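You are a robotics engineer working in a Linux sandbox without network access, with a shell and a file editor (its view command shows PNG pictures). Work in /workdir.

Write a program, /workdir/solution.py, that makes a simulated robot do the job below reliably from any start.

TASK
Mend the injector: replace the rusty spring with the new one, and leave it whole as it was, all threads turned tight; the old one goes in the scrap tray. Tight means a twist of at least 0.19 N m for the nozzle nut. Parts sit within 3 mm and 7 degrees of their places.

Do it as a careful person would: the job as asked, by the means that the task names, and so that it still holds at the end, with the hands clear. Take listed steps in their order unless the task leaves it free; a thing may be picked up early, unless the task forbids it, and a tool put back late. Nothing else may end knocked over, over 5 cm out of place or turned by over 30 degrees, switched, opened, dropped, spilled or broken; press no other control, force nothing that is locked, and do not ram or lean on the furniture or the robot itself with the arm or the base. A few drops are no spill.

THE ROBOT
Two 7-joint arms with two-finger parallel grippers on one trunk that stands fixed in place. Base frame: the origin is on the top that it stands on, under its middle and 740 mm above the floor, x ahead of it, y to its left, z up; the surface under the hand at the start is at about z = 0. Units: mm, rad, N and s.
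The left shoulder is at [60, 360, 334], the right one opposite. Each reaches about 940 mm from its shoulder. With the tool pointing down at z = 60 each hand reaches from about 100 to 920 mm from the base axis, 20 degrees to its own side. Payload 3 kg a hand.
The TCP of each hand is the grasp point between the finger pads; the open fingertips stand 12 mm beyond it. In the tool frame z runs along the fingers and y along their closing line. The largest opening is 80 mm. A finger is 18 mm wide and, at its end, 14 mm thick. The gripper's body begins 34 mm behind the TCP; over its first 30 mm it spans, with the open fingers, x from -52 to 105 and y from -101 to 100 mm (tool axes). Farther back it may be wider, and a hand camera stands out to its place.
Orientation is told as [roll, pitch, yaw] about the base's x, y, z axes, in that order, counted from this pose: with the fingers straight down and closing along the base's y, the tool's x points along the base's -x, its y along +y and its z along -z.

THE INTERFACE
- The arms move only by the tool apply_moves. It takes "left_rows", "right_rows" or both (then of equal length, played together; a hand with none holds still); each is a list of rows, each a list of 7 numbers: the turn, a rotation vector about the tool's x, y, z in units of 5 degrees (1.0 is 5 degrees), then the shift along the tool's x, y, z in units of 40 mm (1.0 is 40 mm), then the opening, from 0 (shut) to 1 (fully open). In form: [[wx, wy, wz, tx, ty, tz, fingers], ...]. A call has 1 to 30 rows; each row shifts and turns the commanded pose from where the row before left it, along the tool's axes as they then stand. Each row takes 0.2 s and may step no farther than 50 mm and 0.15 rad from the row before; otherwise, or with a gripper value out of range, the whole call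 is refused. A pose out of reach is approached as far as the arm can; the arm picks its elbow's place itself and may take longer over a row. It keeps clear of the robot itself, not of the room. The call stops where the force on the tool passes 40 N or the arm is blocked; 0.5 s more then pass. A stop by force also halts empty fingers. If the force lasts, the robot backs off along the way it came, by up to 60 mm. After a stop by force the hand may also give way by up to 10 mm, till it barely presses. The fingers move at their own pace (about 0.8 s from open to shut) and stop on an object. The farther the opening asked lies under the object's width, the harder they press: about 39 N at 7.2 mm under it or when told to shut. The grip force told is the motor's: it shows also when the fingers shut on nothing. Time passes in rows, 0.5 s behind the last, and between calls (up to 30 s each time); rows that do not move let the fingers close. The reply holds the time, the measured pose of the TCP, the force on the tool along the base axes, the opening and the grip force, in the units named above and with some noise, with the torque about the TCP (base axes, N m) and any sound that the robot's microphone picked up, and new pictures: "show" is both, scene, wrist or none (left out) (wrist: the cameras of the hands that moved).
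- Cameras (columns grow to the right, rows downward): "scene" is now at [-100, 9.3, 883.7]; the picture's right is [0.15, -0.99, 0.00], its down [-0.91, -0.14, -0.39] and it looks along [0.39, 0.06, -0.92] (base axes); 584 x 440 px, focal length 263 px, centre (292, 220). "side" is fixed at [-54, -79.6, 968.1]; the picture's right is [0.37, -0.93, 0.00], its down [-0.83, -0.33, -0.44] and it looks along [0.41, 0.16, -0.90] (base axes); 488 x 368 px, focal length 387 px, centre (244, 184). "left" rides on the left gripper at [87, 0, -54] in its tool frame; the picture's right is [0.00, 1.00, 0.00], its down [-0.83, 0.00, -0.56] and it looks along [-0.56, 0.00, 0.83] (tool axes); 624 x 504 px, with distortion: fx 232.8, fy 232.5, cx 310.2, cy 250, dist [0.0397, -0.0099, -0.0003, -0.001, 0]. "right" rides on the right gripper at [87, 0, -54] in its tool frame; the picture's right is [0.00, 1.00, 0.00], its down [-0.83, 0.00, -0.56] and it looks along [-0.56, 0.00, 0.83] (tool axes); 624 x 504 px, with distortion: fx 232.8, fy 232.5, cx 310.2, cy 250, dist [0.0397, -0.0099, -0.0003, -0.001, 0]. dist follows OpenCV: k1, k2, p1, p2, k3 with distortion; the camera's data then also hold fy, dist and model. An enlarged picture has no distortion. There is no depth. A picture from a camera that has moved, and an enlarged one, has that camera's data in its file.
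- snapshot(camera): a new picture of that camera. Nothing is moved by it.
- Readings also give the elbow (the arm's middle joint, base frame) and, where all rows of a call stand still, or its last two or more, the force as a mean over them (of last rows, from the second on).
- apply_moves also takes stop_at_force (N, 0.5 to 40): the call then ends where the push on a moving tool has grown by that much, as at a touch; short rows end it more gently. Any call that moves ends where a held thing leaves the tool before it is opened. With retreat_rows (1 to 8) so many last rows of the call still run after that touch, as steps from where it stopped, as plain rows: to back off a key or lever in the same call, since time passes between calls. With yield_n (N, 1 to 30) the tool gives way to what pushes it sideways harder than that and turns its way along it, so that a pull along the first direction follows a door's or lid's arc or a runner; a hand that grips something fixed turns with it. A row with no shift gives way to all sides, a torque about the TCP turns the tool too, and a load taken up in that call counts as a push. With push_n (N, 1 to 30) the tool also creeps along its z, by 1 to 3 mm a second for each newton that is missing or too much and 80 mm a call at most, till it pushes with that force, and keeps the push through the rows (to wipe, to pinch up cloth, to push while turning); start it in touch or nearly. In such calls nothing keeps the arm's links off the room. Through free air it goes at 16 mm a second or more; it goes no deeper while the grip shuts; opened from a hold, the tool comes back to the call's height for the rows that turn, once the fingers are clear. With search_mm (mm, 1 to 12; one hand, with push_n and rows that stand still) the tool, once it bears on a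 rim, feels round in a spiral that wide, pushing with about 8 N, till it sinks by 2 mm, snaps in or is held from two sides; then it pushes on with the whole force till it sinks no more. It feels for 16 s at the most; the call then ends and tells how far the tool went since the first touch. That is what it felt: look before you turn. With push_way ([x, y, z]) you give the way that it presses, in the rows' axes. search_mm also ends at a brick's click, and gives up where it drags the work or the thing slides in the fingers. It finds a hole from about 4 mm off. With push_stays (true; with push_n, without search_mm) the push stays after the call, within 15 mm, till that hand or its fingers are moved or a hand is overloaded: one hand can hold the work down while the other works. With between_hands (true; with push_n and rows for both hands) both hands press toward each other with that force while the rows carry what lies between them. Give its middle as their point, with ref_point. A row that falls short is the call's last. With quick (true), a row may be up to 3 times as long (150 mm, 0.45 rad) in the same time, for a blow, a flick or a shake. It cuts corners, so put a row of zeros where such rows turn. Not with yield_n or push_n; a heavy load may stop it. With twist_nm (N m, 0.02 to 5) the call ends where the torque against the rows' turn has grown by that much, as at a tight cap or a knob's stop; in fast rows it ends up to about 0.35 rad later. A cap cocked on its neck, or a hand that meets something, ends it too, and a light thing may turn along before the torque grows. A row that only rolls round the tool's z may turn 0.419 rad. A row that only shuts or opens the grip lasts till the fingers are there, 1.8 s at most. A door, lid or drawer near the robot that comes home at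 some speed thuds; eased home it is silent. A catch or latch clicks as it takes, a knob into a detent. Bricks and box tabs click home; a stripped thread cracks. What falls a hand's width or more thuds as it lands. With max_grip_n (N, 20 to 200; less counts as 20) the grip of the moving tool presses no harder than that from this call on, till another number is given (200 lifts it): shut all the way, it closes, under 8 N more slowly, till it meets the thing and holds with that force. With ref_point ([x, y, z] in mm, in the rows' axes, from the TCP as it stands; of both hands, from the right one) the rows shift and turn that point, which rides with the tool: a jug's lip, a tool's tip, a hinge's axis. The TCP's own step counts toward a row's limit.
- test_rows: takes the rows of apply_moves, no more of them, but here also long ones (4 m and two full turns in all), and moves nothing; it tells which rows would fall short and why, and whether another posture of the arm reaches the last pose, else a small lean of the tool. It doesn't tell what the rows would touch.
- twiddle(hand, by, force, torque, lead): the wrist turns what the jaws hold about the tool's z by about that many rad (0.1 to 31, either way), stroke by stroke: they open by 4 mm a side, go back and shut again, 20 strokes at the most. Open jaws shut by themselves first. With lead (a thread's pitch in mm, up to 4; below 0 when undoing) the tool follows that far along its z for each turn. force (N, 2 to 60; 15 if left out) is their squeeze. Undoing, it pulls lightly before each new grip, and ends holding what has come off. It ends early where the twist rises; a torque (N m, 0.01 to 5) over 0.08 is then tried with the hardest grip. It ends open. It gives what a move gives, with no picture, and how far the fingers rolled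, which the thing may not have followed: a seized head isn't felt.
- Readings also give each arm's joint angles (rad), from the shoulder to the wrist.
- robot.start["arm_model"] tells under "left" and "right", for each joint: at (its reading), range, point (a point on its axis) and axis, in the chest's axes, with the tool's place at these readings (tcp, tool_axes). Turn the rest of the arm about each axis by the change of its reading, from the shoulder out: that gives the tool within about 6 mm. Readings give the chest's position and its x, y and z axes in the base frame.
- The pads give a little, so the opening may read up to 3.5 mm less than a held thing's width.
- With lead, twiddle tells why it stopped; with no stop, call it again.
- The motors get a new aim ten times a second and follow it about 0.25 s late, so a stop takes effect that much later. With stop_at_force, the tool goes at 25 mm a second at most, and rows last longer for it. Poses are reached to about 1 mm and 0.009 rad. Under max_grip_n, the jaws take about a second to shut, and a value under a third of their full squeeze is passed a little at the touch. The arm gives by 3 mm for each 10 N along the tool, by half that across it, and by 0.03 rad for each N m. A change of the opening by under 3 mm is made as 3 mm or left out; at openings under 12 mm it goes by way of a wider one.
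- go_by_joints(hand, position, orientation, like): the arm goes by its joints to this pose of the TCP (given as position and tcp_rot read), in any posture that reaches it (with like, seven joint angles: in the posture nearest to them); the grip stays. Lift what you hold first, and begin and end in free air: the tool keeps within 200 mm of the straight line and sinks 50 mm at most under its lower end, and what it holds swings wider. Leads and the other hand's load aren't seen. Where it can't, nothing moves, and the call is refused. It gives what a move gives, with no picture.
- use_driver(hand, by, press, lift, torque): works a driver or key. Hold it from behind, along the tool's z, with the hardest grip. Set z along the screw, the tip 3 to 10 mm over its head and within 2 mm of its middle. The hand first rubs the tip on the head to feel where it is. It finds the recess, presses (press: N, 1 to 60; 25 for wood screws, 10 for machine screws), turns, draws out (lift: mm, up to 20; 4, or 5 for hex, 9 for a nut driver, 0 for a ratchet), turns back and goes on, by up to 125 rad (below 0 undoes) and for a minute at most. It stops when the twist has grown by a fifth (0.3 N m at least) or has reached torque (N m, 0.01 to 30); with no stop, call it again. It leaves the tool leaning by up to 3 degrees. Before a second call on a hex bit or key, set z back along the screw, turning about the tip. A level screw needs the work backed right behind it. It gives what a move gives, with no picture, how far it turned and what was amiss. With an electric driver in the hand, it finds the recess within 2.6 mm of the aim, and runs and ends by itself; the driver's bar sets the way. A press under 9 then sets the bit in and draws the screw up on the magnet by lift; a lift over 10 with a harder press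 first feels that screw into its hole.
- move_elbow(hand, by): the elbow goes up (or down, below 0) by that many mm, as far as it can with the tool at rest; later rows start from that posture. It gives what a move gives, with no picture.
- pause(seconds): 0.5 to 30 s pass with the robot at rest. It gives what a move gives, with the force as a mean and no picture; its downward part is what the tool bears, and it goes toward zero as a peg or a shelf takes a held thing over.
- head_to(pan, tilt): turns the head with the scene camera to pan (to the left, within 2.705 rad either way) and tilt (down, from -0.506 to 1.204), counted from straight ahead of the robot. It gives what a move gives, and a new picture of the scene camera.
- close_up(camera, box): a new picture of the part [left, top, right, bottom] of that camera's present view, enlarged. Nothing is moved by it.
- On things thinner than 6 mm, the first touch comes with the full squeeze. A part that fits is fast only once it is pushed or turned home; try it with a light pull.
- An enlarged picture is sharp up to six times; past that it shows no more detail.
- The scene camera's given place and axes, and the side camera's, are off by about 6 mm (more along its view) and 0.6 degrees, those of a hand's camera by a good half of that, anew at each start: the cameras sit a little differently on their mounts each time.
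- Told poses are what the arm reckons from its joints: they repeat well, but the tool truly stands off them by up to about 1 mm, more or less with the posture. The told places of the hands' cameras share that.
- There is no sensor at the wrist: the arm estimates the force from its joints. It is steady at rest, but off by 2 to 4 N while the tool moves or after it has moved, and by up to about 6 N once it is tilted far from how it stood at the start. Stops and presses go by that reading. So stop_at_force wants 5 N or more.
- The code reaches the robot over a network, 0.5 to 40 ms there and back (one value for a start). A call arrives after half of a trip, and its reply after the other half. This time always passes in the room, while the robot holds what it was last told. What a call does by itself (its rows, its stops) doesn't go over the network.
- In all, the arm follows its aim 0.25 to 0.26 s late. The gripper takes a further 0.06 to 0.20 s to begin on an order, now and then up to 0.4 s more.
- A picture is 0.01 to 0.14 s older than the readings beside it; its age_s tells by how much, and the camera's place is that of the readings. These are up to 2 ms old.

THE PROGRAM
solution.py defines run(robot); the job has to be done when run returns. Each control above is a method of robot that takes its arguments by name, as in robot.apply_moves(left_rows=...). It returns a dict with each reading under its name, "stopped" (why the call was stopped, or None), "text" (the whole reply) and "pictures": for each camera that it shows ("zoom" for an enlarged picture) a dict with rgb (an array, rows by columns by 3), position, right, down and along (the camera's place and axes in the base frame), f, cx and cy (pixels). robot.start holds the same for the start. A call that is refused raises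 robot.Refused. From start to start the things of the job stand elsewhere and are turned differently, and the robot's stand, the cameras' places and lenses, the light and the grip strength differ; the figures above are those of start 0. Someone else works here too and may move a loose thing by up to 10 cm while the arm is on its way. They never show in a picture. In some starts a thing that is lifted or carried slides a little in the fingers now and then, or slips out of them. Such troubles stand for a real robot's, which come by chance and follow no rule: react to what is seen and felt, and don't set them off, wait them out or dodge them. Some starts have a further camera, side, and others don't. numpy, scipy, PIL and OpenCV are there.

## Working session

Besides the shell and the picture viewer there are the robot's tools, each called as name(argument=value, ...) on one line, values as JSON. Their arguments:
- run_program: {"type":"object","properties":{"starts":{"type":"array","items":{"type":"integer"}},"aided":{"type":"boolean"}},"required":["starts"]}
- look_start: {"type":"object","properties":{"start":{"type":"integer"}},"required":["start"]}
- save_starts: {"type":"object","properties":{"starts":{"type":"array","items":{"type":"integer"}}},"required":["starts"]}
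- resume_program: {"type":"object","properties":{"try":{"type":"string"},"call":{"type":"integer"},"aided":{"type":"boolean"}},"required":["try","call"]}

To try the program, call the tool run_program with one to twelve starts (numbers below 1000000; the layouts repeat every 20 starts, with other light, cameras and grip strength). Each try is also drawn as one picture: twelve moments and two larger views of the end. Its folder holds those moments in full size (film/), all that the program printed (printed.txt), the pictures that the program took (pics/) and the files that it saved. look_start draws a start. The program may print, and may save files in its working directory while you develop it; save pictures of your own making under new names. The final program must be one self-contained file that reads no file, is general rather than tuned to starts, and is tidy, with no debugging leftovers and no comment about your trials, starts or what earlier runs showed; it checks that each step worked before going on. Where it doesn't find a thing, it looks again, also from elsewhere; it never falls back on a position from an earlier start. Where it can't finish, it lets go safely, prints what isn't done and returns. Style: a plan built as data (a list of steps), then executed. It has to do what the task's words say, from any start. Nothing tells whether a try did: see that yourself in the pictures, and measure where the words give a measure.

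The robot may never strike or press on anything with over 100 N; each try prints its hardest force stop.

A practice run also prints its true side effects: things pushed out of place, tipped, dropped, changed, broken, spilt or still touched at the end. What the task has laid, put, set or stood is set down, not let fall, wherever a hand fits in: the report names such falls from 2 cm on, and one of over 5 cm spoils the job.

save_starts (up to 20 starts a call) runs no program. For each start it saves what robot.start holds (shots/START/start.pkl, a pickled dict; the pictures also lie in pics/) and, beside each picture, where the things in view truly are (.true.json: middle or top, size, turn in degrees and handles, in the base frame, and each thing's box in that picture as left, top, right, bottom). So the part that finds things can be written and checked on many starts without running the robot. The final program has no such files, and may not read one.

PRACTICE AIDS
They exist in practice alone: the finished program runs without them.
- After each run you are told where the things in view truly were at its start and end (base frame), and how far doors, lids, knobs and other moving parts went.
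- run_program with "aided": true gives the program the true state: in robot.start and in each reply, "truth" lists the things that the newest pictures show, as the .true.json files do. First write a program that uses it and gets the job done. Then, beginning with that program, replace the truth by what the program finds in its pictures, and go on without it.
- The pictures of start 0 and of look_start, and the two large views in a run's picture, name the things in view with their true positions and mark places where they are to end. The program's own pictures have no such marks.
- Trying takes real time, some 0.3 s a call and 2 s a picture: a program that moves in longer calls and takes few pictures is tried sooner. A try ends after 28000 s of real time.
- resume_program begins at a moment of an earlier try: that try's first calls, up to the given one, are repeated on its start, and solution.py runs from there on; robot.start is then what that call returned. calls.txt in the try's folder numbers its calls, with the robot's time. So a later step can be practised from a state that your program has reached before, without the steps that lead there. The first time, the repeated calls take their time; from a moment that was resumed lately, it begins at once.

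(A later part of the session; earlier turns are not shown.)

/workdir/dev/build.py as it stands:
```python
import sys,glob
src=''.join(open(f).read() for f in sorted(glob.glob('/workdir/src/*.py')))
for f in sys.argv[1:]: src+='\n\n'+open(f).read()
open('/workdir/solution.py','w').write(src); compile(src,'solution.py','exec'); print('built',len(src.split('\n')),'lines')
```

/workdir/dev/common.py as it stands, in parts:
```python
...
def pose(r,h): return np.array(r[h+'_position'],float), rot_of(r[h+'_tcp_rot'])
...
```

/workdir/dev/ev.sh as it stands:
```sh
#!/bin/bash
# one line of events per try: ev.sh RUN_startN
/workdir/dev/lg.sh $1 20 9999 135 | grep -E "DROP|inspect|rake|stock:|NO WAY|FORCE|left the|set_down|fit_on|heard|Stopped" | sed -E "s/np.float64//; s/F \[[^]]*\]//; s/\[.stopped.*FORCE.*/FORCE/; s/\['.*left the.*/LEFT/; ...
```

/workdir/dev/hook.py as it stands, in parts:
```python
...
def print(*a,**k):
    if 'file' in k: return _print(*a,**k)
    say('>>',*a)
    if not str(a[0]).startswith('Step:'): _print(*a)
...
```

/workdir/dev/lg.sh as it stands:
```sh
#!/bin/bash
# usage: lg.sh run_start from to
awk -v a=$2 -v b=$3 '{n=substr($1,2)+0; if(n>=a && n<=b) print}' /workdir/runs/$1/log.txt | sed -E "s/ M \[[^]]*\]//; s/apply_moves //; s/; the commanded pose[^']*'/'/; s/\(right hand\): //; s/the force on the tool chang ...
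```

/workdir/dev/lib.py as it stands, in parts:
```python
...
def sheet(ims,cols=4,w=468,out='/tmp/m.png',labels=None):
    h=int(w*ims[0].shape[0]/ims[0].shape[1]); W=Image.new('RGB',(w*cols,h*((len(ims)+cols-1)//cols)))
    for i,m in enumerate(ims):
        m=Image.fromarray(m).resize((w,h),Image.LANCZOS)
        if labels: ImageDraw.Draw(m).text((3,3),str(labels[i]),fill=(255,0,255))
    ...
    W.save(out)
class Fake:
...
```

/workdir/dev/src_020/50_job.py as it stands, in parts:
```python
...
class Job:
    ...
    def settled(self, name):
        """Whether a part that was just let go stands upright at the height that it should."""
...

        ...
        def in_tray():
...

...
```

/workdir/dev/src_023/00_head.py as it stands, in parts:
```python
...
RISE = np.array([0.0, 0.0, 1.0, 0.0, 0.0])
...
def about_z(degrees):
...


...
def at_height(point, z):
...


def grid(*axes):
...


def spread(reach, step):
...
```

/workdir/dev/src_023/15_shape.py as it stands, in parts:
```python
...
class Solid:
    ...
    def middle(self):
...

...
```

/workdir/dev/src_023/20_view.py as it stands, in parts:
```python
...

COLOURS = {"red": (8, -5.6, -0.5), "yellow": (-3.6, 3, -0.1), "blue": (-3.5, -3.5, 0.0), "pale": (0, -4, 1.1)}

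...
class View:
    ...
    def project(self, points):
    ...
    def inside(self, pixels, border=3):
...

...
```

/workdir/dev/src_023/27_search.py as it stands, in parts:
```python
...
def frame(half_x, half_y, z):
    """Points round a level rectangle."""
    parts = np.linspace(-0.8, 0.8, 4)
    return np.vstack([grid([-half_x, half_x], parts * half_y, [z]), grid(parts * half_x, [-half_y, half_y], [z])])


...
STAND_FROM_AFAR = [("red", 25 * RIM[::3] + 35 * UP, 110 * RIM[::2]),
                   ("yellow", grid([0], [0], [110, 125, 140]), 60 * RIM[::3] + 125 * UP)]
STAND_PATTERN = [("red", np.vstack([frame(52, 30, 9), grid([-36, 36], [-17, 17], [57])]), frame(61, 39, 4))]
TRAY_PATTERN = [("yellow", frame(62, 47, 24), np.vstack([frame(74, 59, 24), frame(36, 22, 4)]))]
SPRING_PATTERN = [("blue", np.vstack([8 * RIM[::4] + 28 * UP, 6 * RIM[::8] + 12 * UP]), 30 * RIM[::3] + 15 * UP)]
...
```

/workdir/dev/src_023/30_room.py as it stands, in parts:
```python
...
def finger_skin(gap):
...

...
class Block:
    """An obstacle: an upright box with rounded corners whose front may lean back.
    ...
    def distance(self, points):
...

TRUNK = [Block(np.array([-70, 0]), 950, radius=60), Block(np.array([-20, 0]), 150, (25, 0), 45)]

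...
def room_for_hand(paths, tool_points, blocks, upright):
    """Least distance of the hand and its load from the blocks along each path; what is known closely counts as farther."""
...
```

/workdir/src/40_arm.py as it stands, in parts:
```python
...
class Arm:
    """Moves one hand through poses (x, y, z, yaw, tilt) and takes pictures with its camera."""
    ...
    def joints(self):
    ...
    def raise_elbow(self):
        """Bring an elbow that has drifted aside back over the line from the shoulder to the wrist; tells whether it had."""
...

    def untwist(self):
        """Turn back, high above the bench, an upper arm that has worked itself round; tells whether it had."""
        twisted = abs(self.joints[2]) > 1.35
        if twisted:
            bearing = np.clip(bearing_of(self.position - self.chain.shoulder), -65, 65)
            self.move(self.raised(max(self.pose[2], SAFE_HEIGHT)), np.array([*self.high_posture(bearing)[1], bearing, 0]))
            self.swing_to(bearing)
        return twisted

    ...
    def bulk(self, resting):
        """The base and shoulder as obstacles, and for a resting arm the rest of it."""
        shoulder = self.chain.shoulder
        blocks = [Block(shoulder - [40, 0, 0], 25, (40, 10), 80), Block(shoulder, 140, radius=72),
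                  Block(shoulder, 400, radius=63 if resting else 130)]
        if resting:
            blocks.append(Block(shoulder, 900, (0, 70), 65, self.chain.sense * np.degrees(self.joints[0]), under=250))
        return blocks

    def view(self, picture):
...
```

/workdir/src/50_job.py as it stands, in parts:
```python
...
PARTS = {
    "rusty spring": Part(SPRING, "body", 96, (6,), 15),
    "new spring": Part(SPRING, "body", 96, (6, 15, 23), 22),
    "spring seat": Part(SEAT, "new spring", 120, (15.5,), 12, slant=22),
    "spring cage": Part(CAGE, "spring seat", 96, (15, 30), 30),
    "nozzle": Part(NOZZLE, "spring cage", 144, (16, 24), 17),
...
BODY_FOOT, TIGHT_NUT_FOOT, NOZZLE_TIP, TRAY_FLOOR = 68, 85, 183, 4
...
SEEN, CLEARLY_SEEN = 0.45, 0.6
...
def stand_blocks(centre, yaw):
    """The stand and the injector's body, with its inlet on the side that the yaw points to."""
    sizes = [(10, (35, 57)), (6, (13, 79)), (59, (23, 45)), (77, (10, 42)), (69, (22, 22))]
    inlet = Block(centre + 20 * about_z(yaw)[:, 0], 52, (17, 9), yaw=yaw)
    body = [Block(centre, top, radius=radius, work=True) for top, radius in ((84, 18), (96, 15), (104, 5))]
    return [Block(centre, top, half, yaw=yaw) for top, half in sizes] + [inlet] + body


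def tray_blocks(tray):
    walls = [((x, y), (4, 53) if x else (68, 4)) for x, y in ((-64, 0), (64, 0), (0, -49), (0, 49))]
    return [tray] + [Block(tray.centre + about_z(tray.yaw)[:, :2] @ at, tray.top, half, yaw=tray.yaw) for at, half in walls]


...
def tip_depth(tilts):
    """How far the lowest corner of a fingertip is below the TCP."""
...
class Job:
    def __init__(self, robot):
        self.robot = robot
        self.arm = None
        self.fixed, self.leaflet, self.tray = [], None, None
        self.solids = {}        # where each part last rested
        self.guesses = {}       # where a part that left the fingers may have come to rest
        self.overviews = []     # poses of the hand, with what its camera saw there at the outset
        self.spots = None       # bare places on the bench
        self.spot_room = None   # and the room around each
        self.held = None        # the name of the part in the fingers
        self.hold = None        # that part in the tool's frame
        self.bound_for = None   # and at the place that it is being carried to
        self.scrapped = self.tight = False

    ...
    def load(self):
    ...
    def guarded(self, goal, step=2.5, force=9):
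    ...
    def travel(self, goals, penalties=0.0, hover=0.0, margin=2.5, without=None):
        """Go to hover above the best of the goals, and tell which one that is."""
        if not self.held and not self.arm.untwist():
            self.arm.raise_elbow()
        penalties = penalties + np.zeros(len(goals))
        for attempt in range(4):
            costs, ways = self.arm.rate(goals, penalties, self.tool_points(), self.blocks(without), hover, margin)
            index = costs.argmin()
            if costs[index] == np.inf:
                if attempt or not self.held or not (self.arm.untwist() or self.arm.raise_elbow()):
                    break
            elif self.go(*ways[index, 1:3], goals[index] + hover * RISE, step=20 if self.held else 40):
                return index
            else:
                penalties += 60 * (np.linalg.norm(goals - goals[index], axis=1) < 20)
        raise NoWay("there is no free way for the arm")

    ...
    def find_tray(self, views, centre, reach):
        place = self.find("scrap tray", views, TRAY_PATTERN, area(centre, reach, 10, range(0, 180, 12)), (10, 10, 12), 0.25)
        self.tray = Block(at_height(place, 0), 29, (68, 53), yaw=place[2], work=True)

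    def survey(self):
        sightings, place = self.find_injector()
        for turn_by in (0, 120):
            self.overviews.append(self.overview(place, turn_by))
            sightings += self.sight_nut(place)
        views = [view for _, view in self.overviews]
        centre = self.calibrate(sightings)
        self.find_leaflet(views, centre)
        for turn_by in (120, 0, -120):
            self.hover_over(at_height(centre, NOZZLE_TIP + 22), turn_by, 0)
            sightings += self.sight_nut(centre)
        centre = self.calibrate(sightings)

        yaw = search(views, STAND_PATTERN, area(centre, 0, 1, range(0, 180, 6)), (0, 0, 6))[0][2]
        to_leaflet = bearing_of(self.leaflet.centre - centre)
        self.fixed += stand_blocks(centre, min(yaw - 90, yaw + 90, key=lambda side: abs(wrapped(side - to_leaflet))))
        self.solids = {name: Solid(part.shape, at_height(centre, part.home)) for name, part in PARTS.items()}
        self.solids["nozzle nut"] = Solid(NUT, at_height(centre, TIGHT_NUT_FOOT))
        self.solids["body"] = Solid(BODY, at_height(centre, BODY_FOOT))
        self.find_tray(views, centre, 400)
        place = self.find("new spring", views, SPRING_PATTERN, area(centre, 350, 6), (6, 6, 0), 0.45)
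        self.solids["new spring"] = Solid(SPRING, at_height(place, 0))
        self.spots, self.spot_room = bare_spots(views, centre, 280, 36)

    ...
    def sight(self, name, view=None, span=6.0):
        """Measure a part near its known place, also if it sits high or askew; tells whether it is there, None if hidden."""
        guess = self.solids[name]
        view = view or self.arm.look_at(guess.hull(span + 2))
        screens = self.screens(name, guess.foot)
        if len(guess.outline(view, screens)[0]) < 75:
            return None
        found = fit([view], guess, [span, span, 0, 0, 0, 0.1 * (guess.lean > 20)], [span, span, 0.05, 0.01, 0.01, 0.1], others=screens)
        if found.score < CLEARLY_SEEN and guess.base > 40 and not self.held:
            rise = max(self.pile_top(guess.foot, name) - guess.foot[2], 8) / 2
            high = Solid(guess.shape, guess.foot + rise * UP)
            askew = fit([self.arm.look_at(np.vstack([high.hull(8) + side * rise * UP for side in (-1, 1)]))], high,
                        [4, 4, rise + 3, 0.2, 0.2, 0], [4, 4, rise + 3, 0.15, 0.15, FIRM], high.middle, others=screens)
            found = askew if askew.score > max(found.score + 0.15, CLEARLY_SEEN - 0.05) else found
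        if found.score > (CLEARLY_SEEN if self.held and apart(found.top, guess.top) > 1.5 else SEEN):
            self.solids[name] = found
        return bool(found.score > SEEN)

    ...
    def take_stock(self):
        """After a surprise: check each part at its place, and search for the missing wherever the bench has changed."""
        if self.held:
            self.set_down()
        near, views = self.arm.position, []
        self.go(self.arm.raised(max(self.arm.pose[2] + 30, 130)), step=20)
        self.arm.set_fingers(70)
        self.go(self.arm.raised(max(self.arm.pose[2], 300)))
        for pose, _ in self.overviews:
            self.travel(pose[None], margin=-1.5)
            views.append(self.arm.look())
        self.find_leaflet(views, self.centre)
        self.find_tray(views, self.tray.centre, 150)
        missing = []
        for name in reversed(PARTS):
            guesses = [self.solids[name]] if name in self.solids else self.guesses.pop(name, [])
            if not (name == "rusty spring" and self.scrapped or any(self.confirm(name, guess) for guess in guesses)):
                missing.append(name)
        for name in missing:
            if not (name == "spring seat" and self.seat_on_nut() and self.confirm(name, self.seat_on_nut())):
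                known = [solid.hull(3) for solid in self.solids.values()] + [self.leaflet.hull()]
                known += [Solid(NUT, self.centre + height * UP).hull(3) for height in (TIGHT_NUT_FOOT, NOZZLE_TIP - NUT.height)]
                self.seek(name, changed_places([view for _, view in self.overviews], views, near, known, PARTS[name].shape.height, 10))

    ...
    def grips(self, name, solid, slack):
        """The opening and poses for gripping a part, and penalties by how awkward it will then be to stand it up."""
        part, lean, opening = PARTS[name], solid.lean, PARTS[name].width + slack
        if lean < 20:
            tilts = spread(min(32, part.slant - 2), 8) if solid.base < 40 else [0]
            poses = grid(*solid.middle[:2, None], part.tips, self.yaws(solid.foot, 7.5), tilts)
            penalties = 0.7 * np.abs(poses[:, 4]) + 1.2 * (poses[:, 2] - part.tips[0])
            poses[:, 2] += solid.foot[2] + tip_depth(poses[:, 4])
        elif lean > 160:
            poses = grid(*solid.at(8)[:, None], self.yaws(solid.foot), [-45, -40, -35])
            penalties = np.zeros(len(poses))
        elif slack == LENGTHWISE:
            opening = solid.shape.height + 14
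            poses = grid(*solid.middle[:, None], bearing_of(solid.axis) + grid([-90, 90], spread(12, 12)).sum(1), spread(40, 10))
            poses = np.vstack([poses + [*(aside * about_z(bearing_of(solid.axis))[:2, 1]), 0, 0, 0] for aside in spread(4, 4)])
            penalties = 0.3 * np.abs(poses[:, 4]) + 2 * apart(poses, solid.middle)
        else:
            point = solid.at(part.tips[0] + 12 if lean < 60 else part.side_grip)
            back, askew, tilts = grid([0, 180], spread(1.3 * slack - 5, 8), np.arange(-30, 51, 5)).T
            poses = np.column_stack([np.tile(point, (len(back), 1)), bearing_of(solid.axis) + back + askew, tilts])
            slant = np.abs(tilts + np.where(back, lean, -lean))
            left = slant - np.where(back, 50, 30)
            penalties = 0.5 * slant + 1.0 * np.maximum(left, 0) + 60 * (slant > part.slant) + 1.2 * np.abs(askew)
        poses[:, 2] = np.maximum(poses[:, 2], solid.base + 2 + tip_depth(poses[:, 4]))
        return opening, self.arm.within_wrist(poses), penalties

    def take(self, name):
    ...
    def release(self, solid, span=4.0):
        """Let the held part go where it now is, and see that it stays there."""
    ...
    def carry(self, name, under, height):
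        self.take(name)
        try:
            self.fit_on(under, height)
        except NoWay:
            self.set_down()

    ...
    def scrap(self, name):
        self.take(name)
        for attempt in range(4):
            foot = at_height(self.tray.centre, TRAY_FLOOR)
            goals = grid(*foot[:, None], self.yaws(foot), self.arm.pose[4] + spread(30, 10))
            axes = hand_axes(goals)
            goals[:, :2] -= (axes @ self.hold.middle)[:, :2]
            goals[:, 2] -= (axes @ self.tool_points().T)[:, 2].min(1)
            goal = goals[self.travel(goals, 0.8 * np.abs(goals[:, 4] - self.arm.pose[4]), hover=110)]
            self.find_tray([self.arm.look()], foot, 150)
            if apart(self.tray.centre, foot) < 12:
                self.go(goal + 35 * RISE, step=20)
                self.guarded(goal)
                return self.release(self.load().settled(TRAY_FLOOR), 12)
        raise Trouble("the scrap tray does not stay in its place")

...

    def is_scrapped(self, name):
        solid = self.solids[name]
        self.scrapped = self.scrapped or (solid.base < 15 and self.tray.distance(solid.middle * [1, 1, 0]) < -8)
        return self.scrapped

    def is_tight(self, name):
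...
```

```bash
cd /workdir && python3 - <<'EOF'
def sub(p,*pairs):
    s=open(p).read()
    for a,b in pairs:
        assert s.count(a)==1,(p,a,s.count(a))
        s=s.replace(a,b)
    open(p,'w').write(s)
sub('src/20_view.py',('''COLOURS = {"red": (8, -5.6, -0.5), "yellow": (-3.6, 3, -0.1), "blue": (-3.5, -3.5, 0.0), "pale": (0, -4, 1.1)}''',
'''COLOURS = {"red": (8, -5.6, -0.5), "brass": (-3.6, 3, -0.1), "yellow": (-3.6, 3, -0.5), "blue": (-3.5, -3.5, 0.0),
           "pale": (0, -4, 1.1)}'''))
sub('src/27_search.py',('''("yellow", grid([0], [0], [110''','''("brass", grid([0], [0], [110'''),
('''TRAY_PATTERN = [("yellow", frame(62, 47, 24), np.vstack([frame(74, 59, 24), frame(36, 22, 4)]))]''',
'''TRAY_PATTERN = [("yellow", side * inner, side * outer) for side in (np.array([1, 1, 1]), np.array([-1, -1, 1])) for inner, outer in (
    (grid([62, 66], spread(39, 26), [17]), grid([73, 78], spread(39, 26), [17])),
    (grid(spread(51, 34), [47, 51], [17]), grid(spread(51, 34), [58, 63], [17])))]'''))
s=open('src/27_search.py').read()
a=s.index('TRAY_PATTERN'); b=s.index('SPRING_PATTERN')
s=s[:a]+'''TRAY_PATTERN = [("yellow", grid(side * np.array([62, 66]), spread(40, 20), [17]), grid(side * np.array([73, 78]), spread(40, 20), [17]))
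                for side in (-1, 1)] + [
    ("yellow", grid(spread(54, 27), side * np.array([47, 51]), [17]), grid(spread(54, 27), side * np.array([58, 63]), [17]))
    for side in (-1, 1)]
'''+s[b:]
s=s[:a]+'''TRAY_PATTERN = [("yellow", np.vstack([inner, rim]), np.vstack([near, far])) for inner, rim, near, far
                in zip(*(frame(62 + more, 47 + more, 17) for more in (0, 4, 11, 16)))]
'''+s[s.index('SPRING_PATTERN'):]
s=s.replace('''    """Points round a level rectangle."""
    parts = np.linspace(-0.8, 0.8, 4)
    return np.vstack([grid([-half_x, half_x], parts * half_y, [z]), grid(parts * half_x, [-half_y, half_y], [z])])''',
'''    """Points on each of the four sides of a level rectangle."""
    parts = np.linspace(-0.8, 0.8, 4)
    return [grid([x], parts * half_y, [z]) for x in (-half_x, half_x)] + [grid(parts * half_x, [y], [z]) for y in (-half_y, half_y)]''')
s=s.replace('''np.vstack([frame(52, 30, 9), grid([-36, 36], [-17, 17], [57])]), frame(61, 39, 4))]''','''np.vstack([*frame(52, 30, 9), grid([-36, 36], [-17, 17], [57])]), np.vstack(frame(61, 39, 4)))]''')
open('src/27_search.py','w').write(s)
sub('src/30_room.py',('Block(np.array([-20, 0]), 150, (25, 0), 45)','Block(np.array([-20, 0]), 160, (25, 0), 58)'))
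sub('src/40_arm.py',('Block(shoulder, 140, radius=72)','Block(shoulder, 156, radius=107)'),('(0, 70), 65, self','(0, 70), 68, self'),
('''    def untwist(self):
        """Turn back, high above the bench, an upper arm that has worked itself round; tells whether it had."""
        twisted = abs(self.joints[2]) > 1.35''','''    def untwist(self, limit=1.35):
        """Turn back, high above the bench, an upper arm that has worked itself round or leans back; tells whether it did."""
        twisted = abs(self.joints[2]) - 2 * min(self.joints[1], 0) > limit'''))
sub('src/50_job.py',
('if attempt or not self.held or not (self.arm.untwist() or self.arm.raise_elbow()):','if attempt or not (self.arm.untwist(1.35 if self.held else 0.5) or self.arm.raise_elbow()):'),
('''            found = askew if askew.score > max(found.score + 0.15, CLEARLY_SEEN - 0.05) else found''',
'''            if askew.score > max(found.score + 0.15, CLEARLY_SEEN - 0.05) and askew.foot[2] > min(guess.foot[2], PARTS[name].home) - 2:
                found = askew'''),
('''            tilts = spread(min(32, part.slant - 2), 8) if solid.base < 40 else [0]
            poses = grid(*solid.middle[:2, None], part.tips, self.yaws(solid.foot, 7.5), tilts)
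            penalties = 0.7 * np.abs(poses[:, 4]) + 1.2 * (poses[:, 2] - part.tips[0])
            poses[:, 2] += solid.foot[2] + tip_depth(poses[:, 4])''',
'''            leeway = spread(min(32, part.slant - 2), 8), spread(4, 4) if solid.base < 40 else ([0], [0])
            tips, yaws, tilts, aside = grid(part.tips, self.yaws(solid.foot, 7.5), *leeway).T
            way = aside * np.array([np.cos(np.radians(yaws)), np.sin(np.radians(yaws))])
            poses = np.column_stack([solid.middle[:2] + way.T, solid.foot[2] + tips + tip_depth(tilts), yaws, tilts])
            penalties = 0.7 * np.abs(tilts) + 1.2 * (tips - part.tips[0]) + 4 * np.abs(aside)'''.replace('leeway = spread(min(32, part.slant - 2), 8), spread(4, 4) if','leeway = (spread(min(32, part.slant - 2), 8), spread(4, 4)) if')),
('''(10, 10, 12), 0.25)''','''(10, 10, 12), 0.38)'''),
('''        self.scrapped = self.tight = False''','''        self.laid_in_tray = self.tight = False'''),
('''if not (name == "rusty spring" and self.scrapped or any''','''if not (name == "rusty spring" and self.is_scrapped(name) or any'''),
('''        self.take(name)
        for attempt in range(4):
            foot = at_height(self.tray.centre, TRAY_FLOOR)
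            goals = grid(*foot[:, None], self.yaws(foot), self.arm.pose[4] + spread(30, 10))''',
'''        """Lay a part in the tray; one that has fallen into it is laid there anew if the fingers can get at it."""
        try:
            self.take(name)
            self.laid_in_tray = False
        except NoWay:
            self.laid_in_tray = self.in_tray(name)
            if self.laid_in_tray:
                return
            raise
        for attempt in range(4):
            foot = at_height(self.tray.centre, TRAY_FLOOR)
            goals = grid(*foot[:, None], self.yaws(foot), spread(30, 10))'''),
('0.8 * np.abs(goals[:, 4] - self.arm.pose[4]), hover=110)','0.8 * np.abs(goals[:, 4]), hover=110)'),
('''                self.guarded(goal)
                return self.release(self.load().settled(TRAY_FLOOR), 12)''','''                self.guarded(goal)
                self.laid_in_tray = True
                return self.release(self.load().settled(TRAY_FLOOR), 12)'''),
('''    def is_scrapped(self, name):
        solid = self.solids[name]
        self.scrapped = self.scrapped or (solid.base < 15 and self.tray.distance(solid.middle * [1, 1, 0]) < -8)
        return self.scrapped
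''','''    def in_tray(self, name):
        return name in self.solids and self.solids[name].base < 15 and self.tray.distance(self.solids[name].middle * [1, 1, 0]) < -8

    def is_scrapped(self, name):
        return self.laid_in_tray and self.in_tray(name)
'''))
EOF
sed -n 1,27p src/27_search.py
export OMP_NUM_THREADS=1; (python3 dev/mock.py 12 0 9 | cut -c1-160 > /tmp/a.txt & python3 dev/mock.py 13 18 7 | cut -c1-160 > /tmp/b.txt; wait); cat /tmp/a.txt /tmp/b.txt
```

```text
MAP_PITCH = 2.0


def frame(half_x, half_y, z):
    """Points on each of the four sides of a level rectangle."""
    parts = np.linspace(-0.8, 0.8, 4)
    return [grid([x], parts * half_y, [z]) for x in (-half_x, half_x)] + [grid(parts * half_x, [y], [z]) for y in (-half_y, half_y)]


def on_leaflet(across, up):
    """Points in the plane of the leaflet, from the middle of its lower edge."""
    return grid(across, up) @ np.array([[1, 0, 0], [0, 0.5, 0.866]])


# A pattern is a list of (colour, points that have it, points that lack it); all its entries have to hold.
STAND_FROM_AFAR = [("red", 25 * RIM[::3] + 35 * UP, 110 * RIM[::2]),
                   ("brass", grid([0], [0], [110, 125, 140]), 60 * RIM[::3] + 125 * UP)]
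STAND_PATTERN = [("red", np.vstack([*frame(52, 30, 9), grid([-36, 36], [-17, 17], [57])]), np.vstack(frame(61, 39, 4)))]
TRAY_PATTERN = [("yellow", np.vstack([inner, rim]), np.vstack([near, far])) for inner, rim, near, far
                in zip(*(frame(62 + more, 47 + more, 17) for more in (0, 4, 11, 16)))]
SPRING_PATTERN = [("blue", np.vstack([8 * RIM[::4] + 28 * UP, 6 * RIM[::8] + 12 * UP]), 30 * RIM[::3] + 15 * UP)]
LEAFLET_PATTERN = [("pale", on_leaflet(spread(190, 38), [9]), grid(spread(190, 38), [-9], [0]))] + [
    ("pale", on_leaflet([side * 203], spread(50, 20) + 70), on_leaflet([side * 218], spread(50, 20) + 70))
    for side in (-1, 1)]

start 12
   no way take None [153. 230.  21. -24. -32.]
   no way take None [153. 230.  21. -24. -32.]
   take None [153. 229.  28. 163.  -8.] z [137. 137.] room [35, 18, 0] slack [1.] cost 156.0
The injector is mended.
   sim 614 calls 187 elbow 1 cpu 39 MB 332 q3,q5 max [0.82 0.51]
start 0
The injector is mended.
   sim 615 calls 186 elbow 0 cpu 41 MB 334 q3,q5 max [0.43 0.91]
start 9
The injector is mended.
   sim 620 calls 186 elbow 0 cpu 39 MB 334 q3,q5 max [0.67 0.58]
start 13
The injector is mended.
   sim 613 calls 186 elbow 0 cpu 45 MB 330 q3,q5 max [0.58 0.41]
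start 18
The injector is mended.
   sim 613 calls 186 elbow 0 cpu 44 MB 331 q3,q5 max [0.4  0.28]
start 7
The injector is mended.
   sim 616 calls 186 elbow 0 cpu 42 MB 331 q3,q5 max [0.52 0.4 ]
```

```bash
cd /workdir && cat > dev/t_s12.py <<'EOF'
exec(open('/workdir/dev/lib.py').read())
c=np.array([205.,230,0]); B=stand_blocks(c,1.5); G=[Block(np.array([60.,360]),156,radius=107)]
Y=np.arange(150,168,2.5); print(Y)
for z in(27,35):
  for aside in(0,4,6):
    for tilt in(-4,0,4):
        P=np.array([[156.6+aside*np.cos(np.radians(y)),228+aside*np.sin(np.radians(y)),z,y,tilt] for y in Y]); 
        W=P[:,None]+np.arange(0,120,10)[:,None]*RISE
        print(z,aside,tilt,room_for_hand(W,finger_skin(30),B,True).round(0),room_for_hand(W,finger_skin(30),G,True).round(0))
EOF
python3 dev/t_s12.py
```

```text
[150.  152.5 155.  157.5 160.  162.5 165.  167.5]
27 0 -4 [-6. -5. -4. -3. -2. -2. -1. -1.] [ 6.  6.  7.  7.  3. -1. -5. -9.]
27 0 0 [-5. -4. -2. -1. -0.  0.  1.  2.] [  3.   3.   3.  -1.  -5.  -9. -13. -16.]
27 0 4 [-4. -2. -1.  1.  2.  3.  3.  3.] [ -2.  -2.  -5.  -9. -13. -17. -20. -22.]
27 4 -4 [-4. -2. -1.  1.  1. -1. -1. -1.] [  2.   3.   3.   3.  -1.  -5.  -9. -13.]
27 4 0 [-2. -0.  1.  2.  2.  2.  2.  2.] [ -1.  -0.  -1.  -5.  -9. -13. -17. -19.]
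27 4 4 [-0.  1.  3.  3.  3.  2. -0. -2.] [ -6.  -5.  -9. -13. -17. -20. -22. -22.]
27 6 -4 [-2. -1.  1.  1.  0. -2. -2. -2.] [  0.   1.   2.   1.  -3.  -7. -11. -15.]
27 6 0 [0. 2. 2. 2. 2. 2. 2. 2.] [ -3.  -2.  -3.  -7. -11. -15. -19. -19.]
27 6 4 [ 1.  3.  3.  3.  3. -0. -2. -2.] [ -7.  -7. -11. -15. -19. -22. -22. -22.]
35 0 -4 [-6. -5. -4. -2. -1. -1. -1. -1.] [ 6.  6.  7.  7.  3. -1. -5. -9.]
35 0 0 [-4. -4. -2. -1.  0.  0.  1.  2.] [  3.   3.   3.  -1.  -5.  -9. -11. -11.]
35 0 4 [-3. -2. -1.  1.  2.  3.  4.  4.] [ -2.  -2.  -5.  -9. -13. -14. -14. -14.]
35 4 -4 [-3. -2.  0.  1.  1.  2.  3.  3.] [ 2.  3.  3.  3. -1. -5. -9. -9.]
35 4 0 [-2. -0.  1.  3.  3.  4.  5.  6.] [ -1.  -0.  -1.  -5.  -9. -11. -11. -12.]
35 4 4 [-0.  1.  3.  4.  6.  7.  7.  8.] [ -6.  -5.  -9. -13. -14. -14. -14. -18.]
35 6 -4 [-1.  0.  2.  3.  3.  4.  5.  5.] [  0.   1.   2.   1.  -3.  -7.  -9. -10.]
35 6 0 [0. 2. 3. 4. 5. 6. 7. 6.] [ -3.  -2.  -3.  -7. -11. -11. -11. -14.]
35 6 4 [1. 3. 4. 5. 7. 8. 9. 9.] [ -7.  -7. -11. -14. -14. -14. -15. -20.]
```

```bash
cd /workdir && cat > dev/t_stand.py <<'EOF'
__name__='x'
exec(open('/workdir/dev/t_tray.py').read())
d='/workdir/runs/025_start12'; 
st=pickle.load(open('/workdir/shots/12/start.pkl','rb')); a=Arm(Fake(st),'right')
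m=re.findall(r"calibrate \(\d, array\((\[.*?\])\), array\((\[.*?\])\)",open(d+'/log.txt').read()); a.mount=np.r_[eval(m[-1][0]),np.radians(eval(m[-1][1]))]
c=np.array([205.,230,0]); ims=[]; L=[]
for f in sorted(glob.glob(d+'/pics/*.png')):
    p=json.load(open(f[:-3]+'json'))
    if 'scene' in f or 'side' in f or 'left' in f: continue
    p={k:(np.array(v) if isinstance(v,list) else v) for k,v in p.items()}; p['rgb']=np.array(Image.open(f).convert('RGB')); v=a.view(p)
    P=grid([-25,25],[-45,45],[60,77])+c
    u=v.project(P)
    if v.inside(u).all() and np.ptp(u,axis=0).max()>170 and len(ims)<6 and (not L or int(f.split('/')[-1][:3])>L[-1]+8):
        im=v.rgb.copy()
        for b in stand_blocks(c,0)[2:5]:
            Q=np.array([[-1,-1],[1,-1],[1,1],[-1,1]])*b.half; cv2.polylines(im,[v.project(np.c_[Q,[b.top]*4]+c).round().astype(np.int32)],True,(0,255,0),1)
        ims.append(im); L.append(int(f.split('/')[-1][:3]))
print(L); sheet(ims,cols=3,w=560,labels=L)
EOF
python3 dev/t_stand.py
```

```text
[10]
```

View /tmp/m.png

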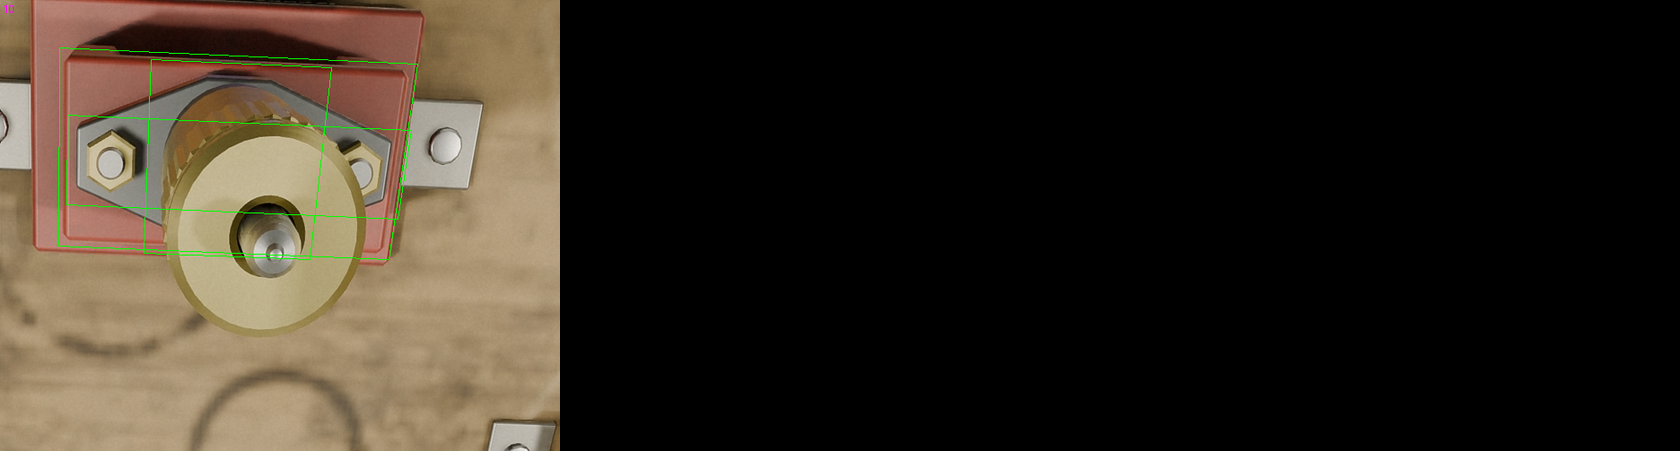

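```bash
cd /workdir && python3 - <<'EOF'
p='src/50_job.py'; s=open(p).read()
a=s.index('    sizes = [(10, (35, 57))'); b=s.index('def tray_blocks')
s=s[:a]+'''    sizes = [(10, (35, 57), 0), (6, (13, 79), 0), (59, (22.5, 44), 0), (69, (0, 6), 21), (69, (0, 26), 13), (77, (0, 31), 7.5)]
    inlet = Block(centre + 20 * about_z(yaw)[:, 0], 52, (17, 9), yaw=yaw)
    body = [Block(centre, top, radius=radius, work=True) for top, radius in ((84, 18), (96, 15), (104, 5))]
    return [Block(centre, top, half, radius, yaw) for top, half, radius in sizes] + [inlet] + body


'''+s[b:]
s=s.replace('self.yaws(solid.foot, 7.5), *leeway','self.yaws(solid.foot, 6), *leeway')
open(p,'w').write(s)
EOF
python3 dev/t_s12.py | grep -E "^(\[|35|27 0)"; OMP_NUM_THREADS=1 python3 dev/mock.py 12
```

```text
[150.  152.5 155.  157.5 160.  162.5 165.  167.5]
27 0 -4 [-8. -6. -3. -2. -1.  0. -1. -1.] [ 6.  6.  7.  7.  3. -1. -5. -9.]
27 0 0 [-6. -3. -2. -0.  1.  2.  2.  2.] [  3.   3.   3.  -1.  -5.  -9. -13. -16.]
27 0 4 [-3. -2. -0.  1.  3.  3.  3.  3.] [ -2.  -2.  -5.  -9. -13. -17. -20. -22.]
35 0 -4 [-5. -4. -3. -2. -1.  0.  1.  2.] [ 6.  6.  7.  7.  3. -1. -5. -9.]
35 0 0 [-4. -3. -2. -0.  1.  3.  4.  5.] [  3.   3.   3.  -1.  -5.  -9. -11. -11.]
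35 0 4 [-3. -2. -0.  1.  3.  4.  6.  7.] [ -2.  -2.  -5.  -9. -13. -14. -14. -14.]
35 4 -4 [-2. -1.  1.  2.  3.  4.  5.  6.] [ 2.  3.  3.  3. -1. -5. -9. -9.]
35 4 0 [-1.  0.  2.  3.  5.  7.  8.  8.] [ -1.  -0.  -1.  -5.  -9. -11. -11. -12.]
35 4 4 [ 0.  2.  3.  5.  6.  8. 10. 10.] [ -6.  -5.  -9. -13. -14. -14. -14. -18.]
35 6 -4 [-1.  0.  2.  4.  5.  6.  7.  8.] [  0.   1.   2.   1.  -3.  -7.  -9. -10.]
35 6 0 [0. 2. 4. 5. 7. 8. 7. 6.] [ -3.  -2.  -3.  -7. -11. -11. -11. -14.]
35 6 4 [ 2.  3.  5.  6.  8. 10.  9.  9.] [ -7.  -7. -11. -14. -14. -14. -15. -20.]
start 12
   no way take None [153. 230.  21. -24. -32.]
   no way take None [153. 230.  21. -24. -32.]
   take None [153. 229.  36. 162.  -8.] z [137. 137.] room [35, 19, 2] slack [1.01] cost 146.0
The injector is mended.
   sim 611 calls 186 elbow 0 cpu 44 MB 387 q3,q5 max [0.65 0.36]
```

```bash
cd /workdir && python3 dev/build.py dev/hook.py && df -h /workdir | tail -1 && du -sh runs
```

```text
built 1767 lines
/dev/vda        252G  3.8G   78G   5% /
2.3G	runs
```

run_program(starts=[12,7,11,17,19,13,1], aided=true)

```text
start 12: the program ran to its end; ended at 769 s after 266 calls; force stops 0; side effects: none; picture: runs/030_start12/film.png
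truly, at the start (base frame, mm): new spring middle [157.0, 228.0, 15.0], turned 114.0 degrees; nozzle nut middle [205.0, 230.0, 126.0], turned -90.0 degrees; scrap tray top [197.0, 41.0, 4.0], turned -174.0 degrees; leaflet middle [493.0, 278.0, 133.0], turned -95.0 degrees; grease tin middle [590.0, -117.0, 30.0], turned -89.0 degrees; cleaner spray can middle [573.0, 705.0, 100.0], turned -94.0 degrees; carton middle [471.0, 606.0, 28.0], turned -88.0 degrees; carton middle [482.0, -131.0, 23.0], turned -93.0 degrees; carton middle [475.0, 710.0, 23.0], turned -95.0 degrees; lapping tin middle [578.0, 617.0, 23.0], turned -91.0 degrees
truly, at the end (base frame, mm): new spring middle [205.0, 230.0, 111.0], turned 72.0 degrees; nozzle middle [205.0, 230.0, 164.0], turned -87.0 degrees; nozzle nut middle [205.0, 230.0, 126.0], turned 135.0 degrees; rusty spring middle [198.0, 43.0, 19.0], turned -107.0 degrees; scrap tray top [197.0, 41.0, 4.0], turned -174.0 degrees; leaflet middle [493.0, 278.0, 133.0], turned -95.0 degrees; scrap tray middle [197.0, 41.0, 14.0], turned -174.0 degrees
Taking stock: the spring cage is not in the fingers.
Taking stock: the nozzle is not in the fingers.
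The injector is mended.
real 765 cpu 116 MB 456

start 7: the program ran to its end; ended at 680 s after 222 calls; force stops 0; side effects: none; picture: runs/030_start7/film.png
truly, at the start (base frame, mm): new spring middle [617.0, 44.0, 15.0], turned -22.0 degrees; nozzle middle [595.0, -130.0, 164.0], turned 90.0 degrees; nozzle nut middle [595.0, -130.0, 126.0], turned 90.0 degrees; scrap tray top [727.0, -188.0, 4.0], turned 95.0 degrees; leaflet middle [336.0, -184.0, 133.0], turned 83.0 degrees
truly, at the end (base frame, mm): new spring middle [595.0, -130.0, 111.0], turned -25.0 degrees; nozzle middle [595.0, -131.0, 164.0], turned 87.0 degrees; nozzle nut middle [595.0, -130.0, 126.0], turned -9.0 degrees; rusty spring middle [729.0, -190.0, 19.0], turned 38.0 degrees; scrap tray top [727.0, -188.0, 4.0], turned 95.0 degrees; leaflet middle [336.0, -184.0, 133.0], turned 83.0 degrees; scrap tray middle [727.0, -188.0, 14.0], turned 95.0 degrees
Taking stock: the spring cage is not where it was.
The injector is mended.
real 692 cpu 96 MB 495

start 11: the program ran to its end; ended at 690 s after 223 calls; force stops 0; side effects: none; picture: runs/030_start11/film.png
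truly, at the start (base frame, mm): new spring middle [719.0, -77.0, 15.0], turned -63.0 degrees; nozzle middle [595.0, -130.0, 164.0], turned 90.0 degrees; nozzle nut middle [595.0, -130.0, 126.0], turned 90.0 degrees; scrap tray top [703.0, -199.0, 4.0], turned 100.0 degrees; carton middle [329.0, -506.0, 28.0], turned 92.0 degrees; leaflet middle [329.0, -98.0, 133.0], turned 95.0 degrees
truly, at the end (base frame, mm): new spring middle [595.0, -130.0, 111.0], turned -64.0 degrees; nozzle middle [595.0, -129.0, 164.0], turned 102.0 degrees; nozzle nut middle [595.0, -130.0, 126.0], turned 55.0 degrees; rusty spring middle [704.0, -200.0, 19.0], turned -1.0 degrees; scrap tray top [703.0, -199.0, 4.0], turned 100.0 degrees; scrap tray middle [703.0, -199.0, 14.0], turned 100.0 degrees; leaflet middle [329.0, -98.0, 133.0], turned 95.0 degrees
Taking stock: the spring cage is not where it was.
The injector is mended.
real 688 cpu 83 MB 445

start 17: the program ran to its end; ended at 588 s after 189 calls; force stops 0; side effects: none; picture: runs/030_start17/film.png
truly, at the start (base frame, mm): new spring middle [550.0, -194.0, 15.0], turned 9.0 degrees; nozzle middle [595.0, -130.0, 164.0], turned 90.0 degrees; nozzle nut middle [595.0, -130.0, 126.0], turned 90.0 degrees; scrap tray top [751.0, 47.0, 4.0], turned 15.0 degrees; carton middle [329.0, -506.0, 28.0], turned 92.0 degrees
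truly, at the end (base frame, mm): new spring middle [595.0, -131.0, 111.0], turned 19.0 degrees; nozzle middle [595.0, -131.0, 164.0], turned 53.0 degrees; nozzle nut middle [595.0, -130.0, 126.0], turned 38.0 degrees; rusty spring middle [753.0, 52.0, 19.0], turned 75.0 degrees; scrap tray top [751.0, 47.0, 4.0], turned 15.0 degrees; leaflet middle [342.0, -80.0, 133.0], turned 94.0 degrees; scrap tray middle [751.0, 47.0, 14.0], turned 15.0 degrees
The injector is mended.
real 598 cpu 61 MB 495

start 19: the program ran to its end; ended at 612 s after 189 calls; force stops 0; side effects: none; picture: runs/030_start19/film.png
truly, at the start (base frame, mm): new spring middle [712.0, -77.0, 15.0], turned -60.0 degrees; nozzle middle [595.0, -130.0, 164.0], turned 90.0 degrees; nozzle nut middle [595.0, -130.0, 126.0], turned 90.0 degrees; scrap tray top [523.0, 56.0, 4.0], turned 56.0 degrees; scrap tray middle [523.0, 56.0, 14.0], turned 56.0 degrees; leaflet middle [316.0, -162.0, 133.0], turned 94.0 degrees
truly, at the end (base frame, mm): new spring middle [595.0, -130.0, 111.0], turned -53.0 degrees; nozzle middle [594.0, -130.0, 164.0], turned 82.0 degrees; nozzle nut middle [595.0, -130.0, 126.0], turned -159.0 degrees; rusty spring middle [523.0, 54.0, 19.0], turned 133.0 degrees; scrap tray top [523.0, 56.0, 4.0], turned 56.0 degrees; leaflet middle [316.0, -162.0, 133.0], turned 94.0 degrees; scrap tray middle [523.0, 56.0, 14.0], turned 56.0 degrees
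The injector is mended.
real 613 cpu 61 MB 444

start 13: the program ran to its end; ended at 587 s after 190 calls; force stops 0; side effects: none; picture: runs/030_start13/film.png
truly, at the start (base frame, mm): new spring middle [517.0, -97.0, 15.0], turned 137.0 degrees; nozzle middle [595.0, -130.0, 164.0], turned 90.0 degrees; nozzle nut middle [595.0, -130.0, 126.0], turned 90.0 degrees; scrap tray top [606.0, 63.0, 4.0], turned 104.0 degrees; scrap tray middle [606.0, 63.0, 14.0], turned 104.0 degrees; leaflet middle [346.0, -140.0, 133.0], turned 84.0 degrees
truly, at the end (base frame, mm): new spring middle [595.0, -131.0, 111.0], turned 145.0 degrees; nozzle middle [595.0, -130.0, 164.0], turned 8.0 degrees; nozzle nut middle [595.0, -130.0, 126.0], turned 36.0 degrees; rusty spring middle [608.0, 62.0, 19.0], turned 46.0 degrees; scrap tray top [606.0, 63.0, 4.0], turned 104.0 degrees; leaflet middle [346.0, -140.0, 133.0], turned 84.0 degrees; scrap tray middle [606.0, 63.0, 14.0], turned 104.0 degrees
The injector is mended.
real 592 cpu 59 MB 495

start 1: the program ran to its end; ended at 603 s after 193 calls; force stops 0; side effects: none; picture: runs/030_start1/film.png
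truly, at the start (base frame, mm): new spring middle [219.0, 96.0, 15.0], turned -113.0 degrees; nozzle nut middle [305.0, 30.0, 126.0], turned -90.0 degrees; scrap tray top [214.0, -103.0, 4.0], turned -9.0 degrees; leaflet middle [562.0, 99.0, 133.0], turned -97.0 degrees; grease tin middle [690.0, -317.0, 30.0], turned -89.0 degrees; carton middle [571.0, 406.0, 28.0], turned -88.0 degrees; carton middle [582.0, -331.0, 23.0], turned -93.0 degrees; cleaner spray can middle [673.0, 505.0, 100.0], turned -94.0 degrees; lapping tin middle [678.0, 417.0, 23.0], turned -91.0 degrees; carton middle [575.0, -440.0, 20.0], turned -95.0 degrees; carton middle [575.0, 510.0, 23.0], turned -95.0 degrees
truly, at the end (base frame, mm): new spring middle [305.0, 30.0, 111.0], turned -102.0 degrees; nozzle middle [305.0, 30.0, 164.0], turned 178.0 degrees; nozzle nut middle [305.0, 30.0, 126.0], turned 169.0 degrees; rusty spring middle [214.0, -112.0, 19.0], turned -111.0 degrees; scrap tray top [214.0, -103.0, 4.0], turned -9.0 degrees; leaflet middle [562.0, 99.0, 133.0], turned -97.0 degrees; scrap tray middle [214.0, -103.0, 14.0], turned -9.0 degrees
The injector is mended.
real 613 cpu 59 MB 481
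```

```bash
cd /workdir && for s in 7 11; do echo == $s; grep -E "TRUTH|Taking stock|inspect|FORCE|force on" runs/030_start$s/log.txt | cut -c1-150; done; n=$(grep -n "take new spring" runs/030_start12/log.txt | head -1 | cut -d: -f2 | sed -E 's/\[([0-9]+) .*/\1/'); dev/lg.sh 030_start12 $n $((n+24)) 190 | cut -c1-170; dev/ev.sh 030_start12
```

```text
== 7
[30 181s] TRUTH nozzle nut [594.0, -130.0, 136.0] 0
[138 384s] TRUTH spring cage [543.0, -331.0, 24.0] 0
[138 384s] >> Taking stock: the spring cage is not where it was.
[162 445s]   inspect ('spring cage', array([ 544.7, -322.6,    0. ]), array([ 543.1, -330.5,   23.9]), 0, np.float64(0.82))
[202 541s]   apply_moves {'stop_at_force': 9} [595.3, -131.5, 154.0] F [-2.0, 0.1, -1.9] M [-0.02, -0.18, -0.02] gap 35.9 33.9 ["stopped in row 11 (ri
== 11
[131 370s] TRUTH spring cage [573.0, 36.0, 24.0] 0
[138 391s] >> Taking stock: the spring cage is not where it was.
[162 450s]   inspect ('spring cage', array([575.6,  25. ,   0. ]), array([572.6,  35.2,  24.3]), 0, np.float64(0.72))
101 fit#35 sight rusty spring 0.79 [197.7 42.8 4. ] moved [-0.5 -0.3 -0. ] lean 0.3 ERR [-0.3 -0.3 -0. ] 0
101 >> Step: fit the new spring.
101 take new spring
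101 rate ('NO WAY', ([153.6, 230. , 20.9, -24.4, -32. ]), 4131, ([ 57.3, 10.3, 12.4, 151.4, -6.8, 18.6, -25.3]))
101 rate ('NO WAY', ([153.6, 230. , 20.9, -24.4, -32. ]), 4131, ([ 57.3, 10.3, 12.4, 151.4, -6.8, 18.6, -25.3]))
101 rate [153.5 229.6 36.1 161.6 -8. ] z [156. 156.] room [38, 18, 1] slack 1.01 cost 153 q [ 61. 38. 18. 116. -7. 27. -80.]
105 {'sf': 9} [154.1, 229.9, 35.2] F [0.8, 0.8, 2.7] gap 37.2 0.1 
106 grip [153.8, 230.0, 35.3] F [1.1, 0.3, 3.4] gap 18.9 40.6 
107 {'sf': 20} [154.0, 229.6, 53.5] F [-0.2, -0.2, 0.7] gap 18.9 40.9 
108 fit#36 sight_held new spring 0.06 [154.4 227.9 17.9] moved [-2.1 0.5 -0. ] lean 0.0 ERR [-2.5 -0.1 -0.1] 1
108 fit#37 sight_held new spring 0.05 [156.7 227.4 19.9] moved [ 0.2 -0. 11. ] lean 0.0 ERR [-0.3 -0.6 1.9] 1
108 fit#38 sight_held new spring 0.06 [153.8 228.3 16.7] moved [-2.8 0.9 7.9] lean 1.9 ERR [-3.7 0.5 -1.3] 1
108 sight_held (([ 8.3, 0. , 34.4]), ([ -7.8, 0. , -56.8]))
108 fit_on body
108 rate [203.2 232.7 131.2 121.2 -8. ] z [157. 157.] room [8, 22, 19] slack 0.96 cost 54 q [ 61. 25. 15. 119. -1. 31. -47.]
110 fit#39 sight_held new spring 0.68 [205.8 229.4 121.5] moved [ 0.2 -0.4 0. ] lean 0.5 ERR [-0.1 -0.5 -0.5] 1
110 fit#40 sight_held new spring 0.68 [205.7 229.5 121.5] moved [ 0.2 -0.3 9. ] lean 0.5 ERR [-0.2 -0.5 -0.5] 1
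110 fit#41 sight_held new spring 0.70 [203.2 233.3 119.7] moved [-2.3 3.5 7.2] lean 1.6 ERR [-2.5 3. -2.3] 1
110 sight_held (([ 8.7, 0. , 34.3]), ([ -8.2, -0.7, -56.7]))
110 fit#42 sight body 0.79 [205. 229.9 68. ] moved [ 0. 0.1 -0. ] lean 0.1
112 {'sf': 9} [202.8, 233.4, 131.4] F [0.1, -0.2, 3.8] gap 18.9 41.0 
112 let_go
113 grip [202.9, 233.4, 130.4] F [-0.3, 0.2, 1.9] gap 30.9 0.0 
115 fit#43 sight new spring 0.68 [204.4 229.7 96. ] moved [-0.7 -0.1 -0. ] lean 0.3 ERR [ 0.4 -0.3 -0. ] 0
115 >> Step: fit the spring seat.
115 take spring seat
115 rate [318.3 163.7 102.5 120.8 0. ] z [176. 148.] room [54, 50, 51] slack 0.94 cost 1 q [ 55. 26. 9. 120. -7. 34. -52.]
117 fit#44 sight spring seat 0.69 [318.2 163.5 75. ] moved [ 0. -0.3 0. ] lean 1.1 ERR [-0.6 0.2 0. ] 0
119 {'sf': 9} [318.3, 163.0, 102.9] F [1.1, 0.3, 1.2] gap 36.9 0.1 
120 grip [318.4, 163.0, 102.9] F [1.1, 0.6, 1.2] gap 4.9 40.7 
121 {'sf': 20} [318.6, 162.9, 126.9] F [0.5, -0.8, 0.2] gap 4.9 40.8 
122 fit#45 sight_held spring seat 0.63 [317.6 163.9 98.5] moved [-0.1 0.9 -0.2] lean 0.3 ERR [-0.5 0.8 -0.5] 0
122 fit#46 sight_held spring seat 0.56 [318.2 163. 99.5] moved [ 0.4 -0. 9.9] lean 0.5 ERR [ 0.1 -0.1 0.5] 0
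122 fit#47 sight_held spring seat 0.69 [317.4 164.2 97.3] moved [-0.3 1.2 7.7] lean 2.5 ERR [-1. 1.7 -1.7] 0
122 sight_held (([-1.3, -0.3, 28.1]), ([ -0. , 0. , -57.3]))
122 fit_on new spring
122 rate [204.8 228.3 148.1 121.2 0. ] z [172. 172.] room [69, 29, 49] slack 1.03 cost 6 q [ 65. 24. 12. 115. -7. 41. -40.]
124 fit#48 sight_held spring seat 0.72 [203.8 229.7 143.1] moved [-0.2 0.4 -0.3] lean 0.8 ERR [-1.2 0.5 -0.9] 0
124 fit#49 sight_held spring seat 0.73 [203.7 229.9 142.9] moved [-0.3 0.6 8.5] lean 0.8 ERR [-1.3 0.8 -1.1] 0
124 sight_held (([-1.7, -0.4, 28.4]), ([ 0.4, 0.1, -57.3]))
124 fit#50 sight new spring 0.78 [204.3 229.8 96. ] moved [-0.1 0.1 -0. ] lean 0.4 ERR [ 0.4 -0.3 -0. ] 0
34 set_down;50 set_down;65 set_down;80 on nozzle nut;101 rate 'NO WAY', [153, 230, 20, -24, -32], 4131, [ 57, 10, 12, 151, -6, 18, -25];101 rate 'NO WAY', [153, 230, 20, -24, -32], 4131, [ 57, 10, 12, 151, -6, 18, -25];108 on body;122 on new spring;136 on seat;137 {} [360, 11, 196]  gap 0.0 29.7 LEFT;138  cage lost;176 insp [268, -94, 0], [272, -92, 13], 90, 0.69;183 on seat;198 on cage;199 {} [318, 262, 109]  gap 0.0 31.7 LEFT;200  nozzle lost;226 on cage;240 on nozzle;
```

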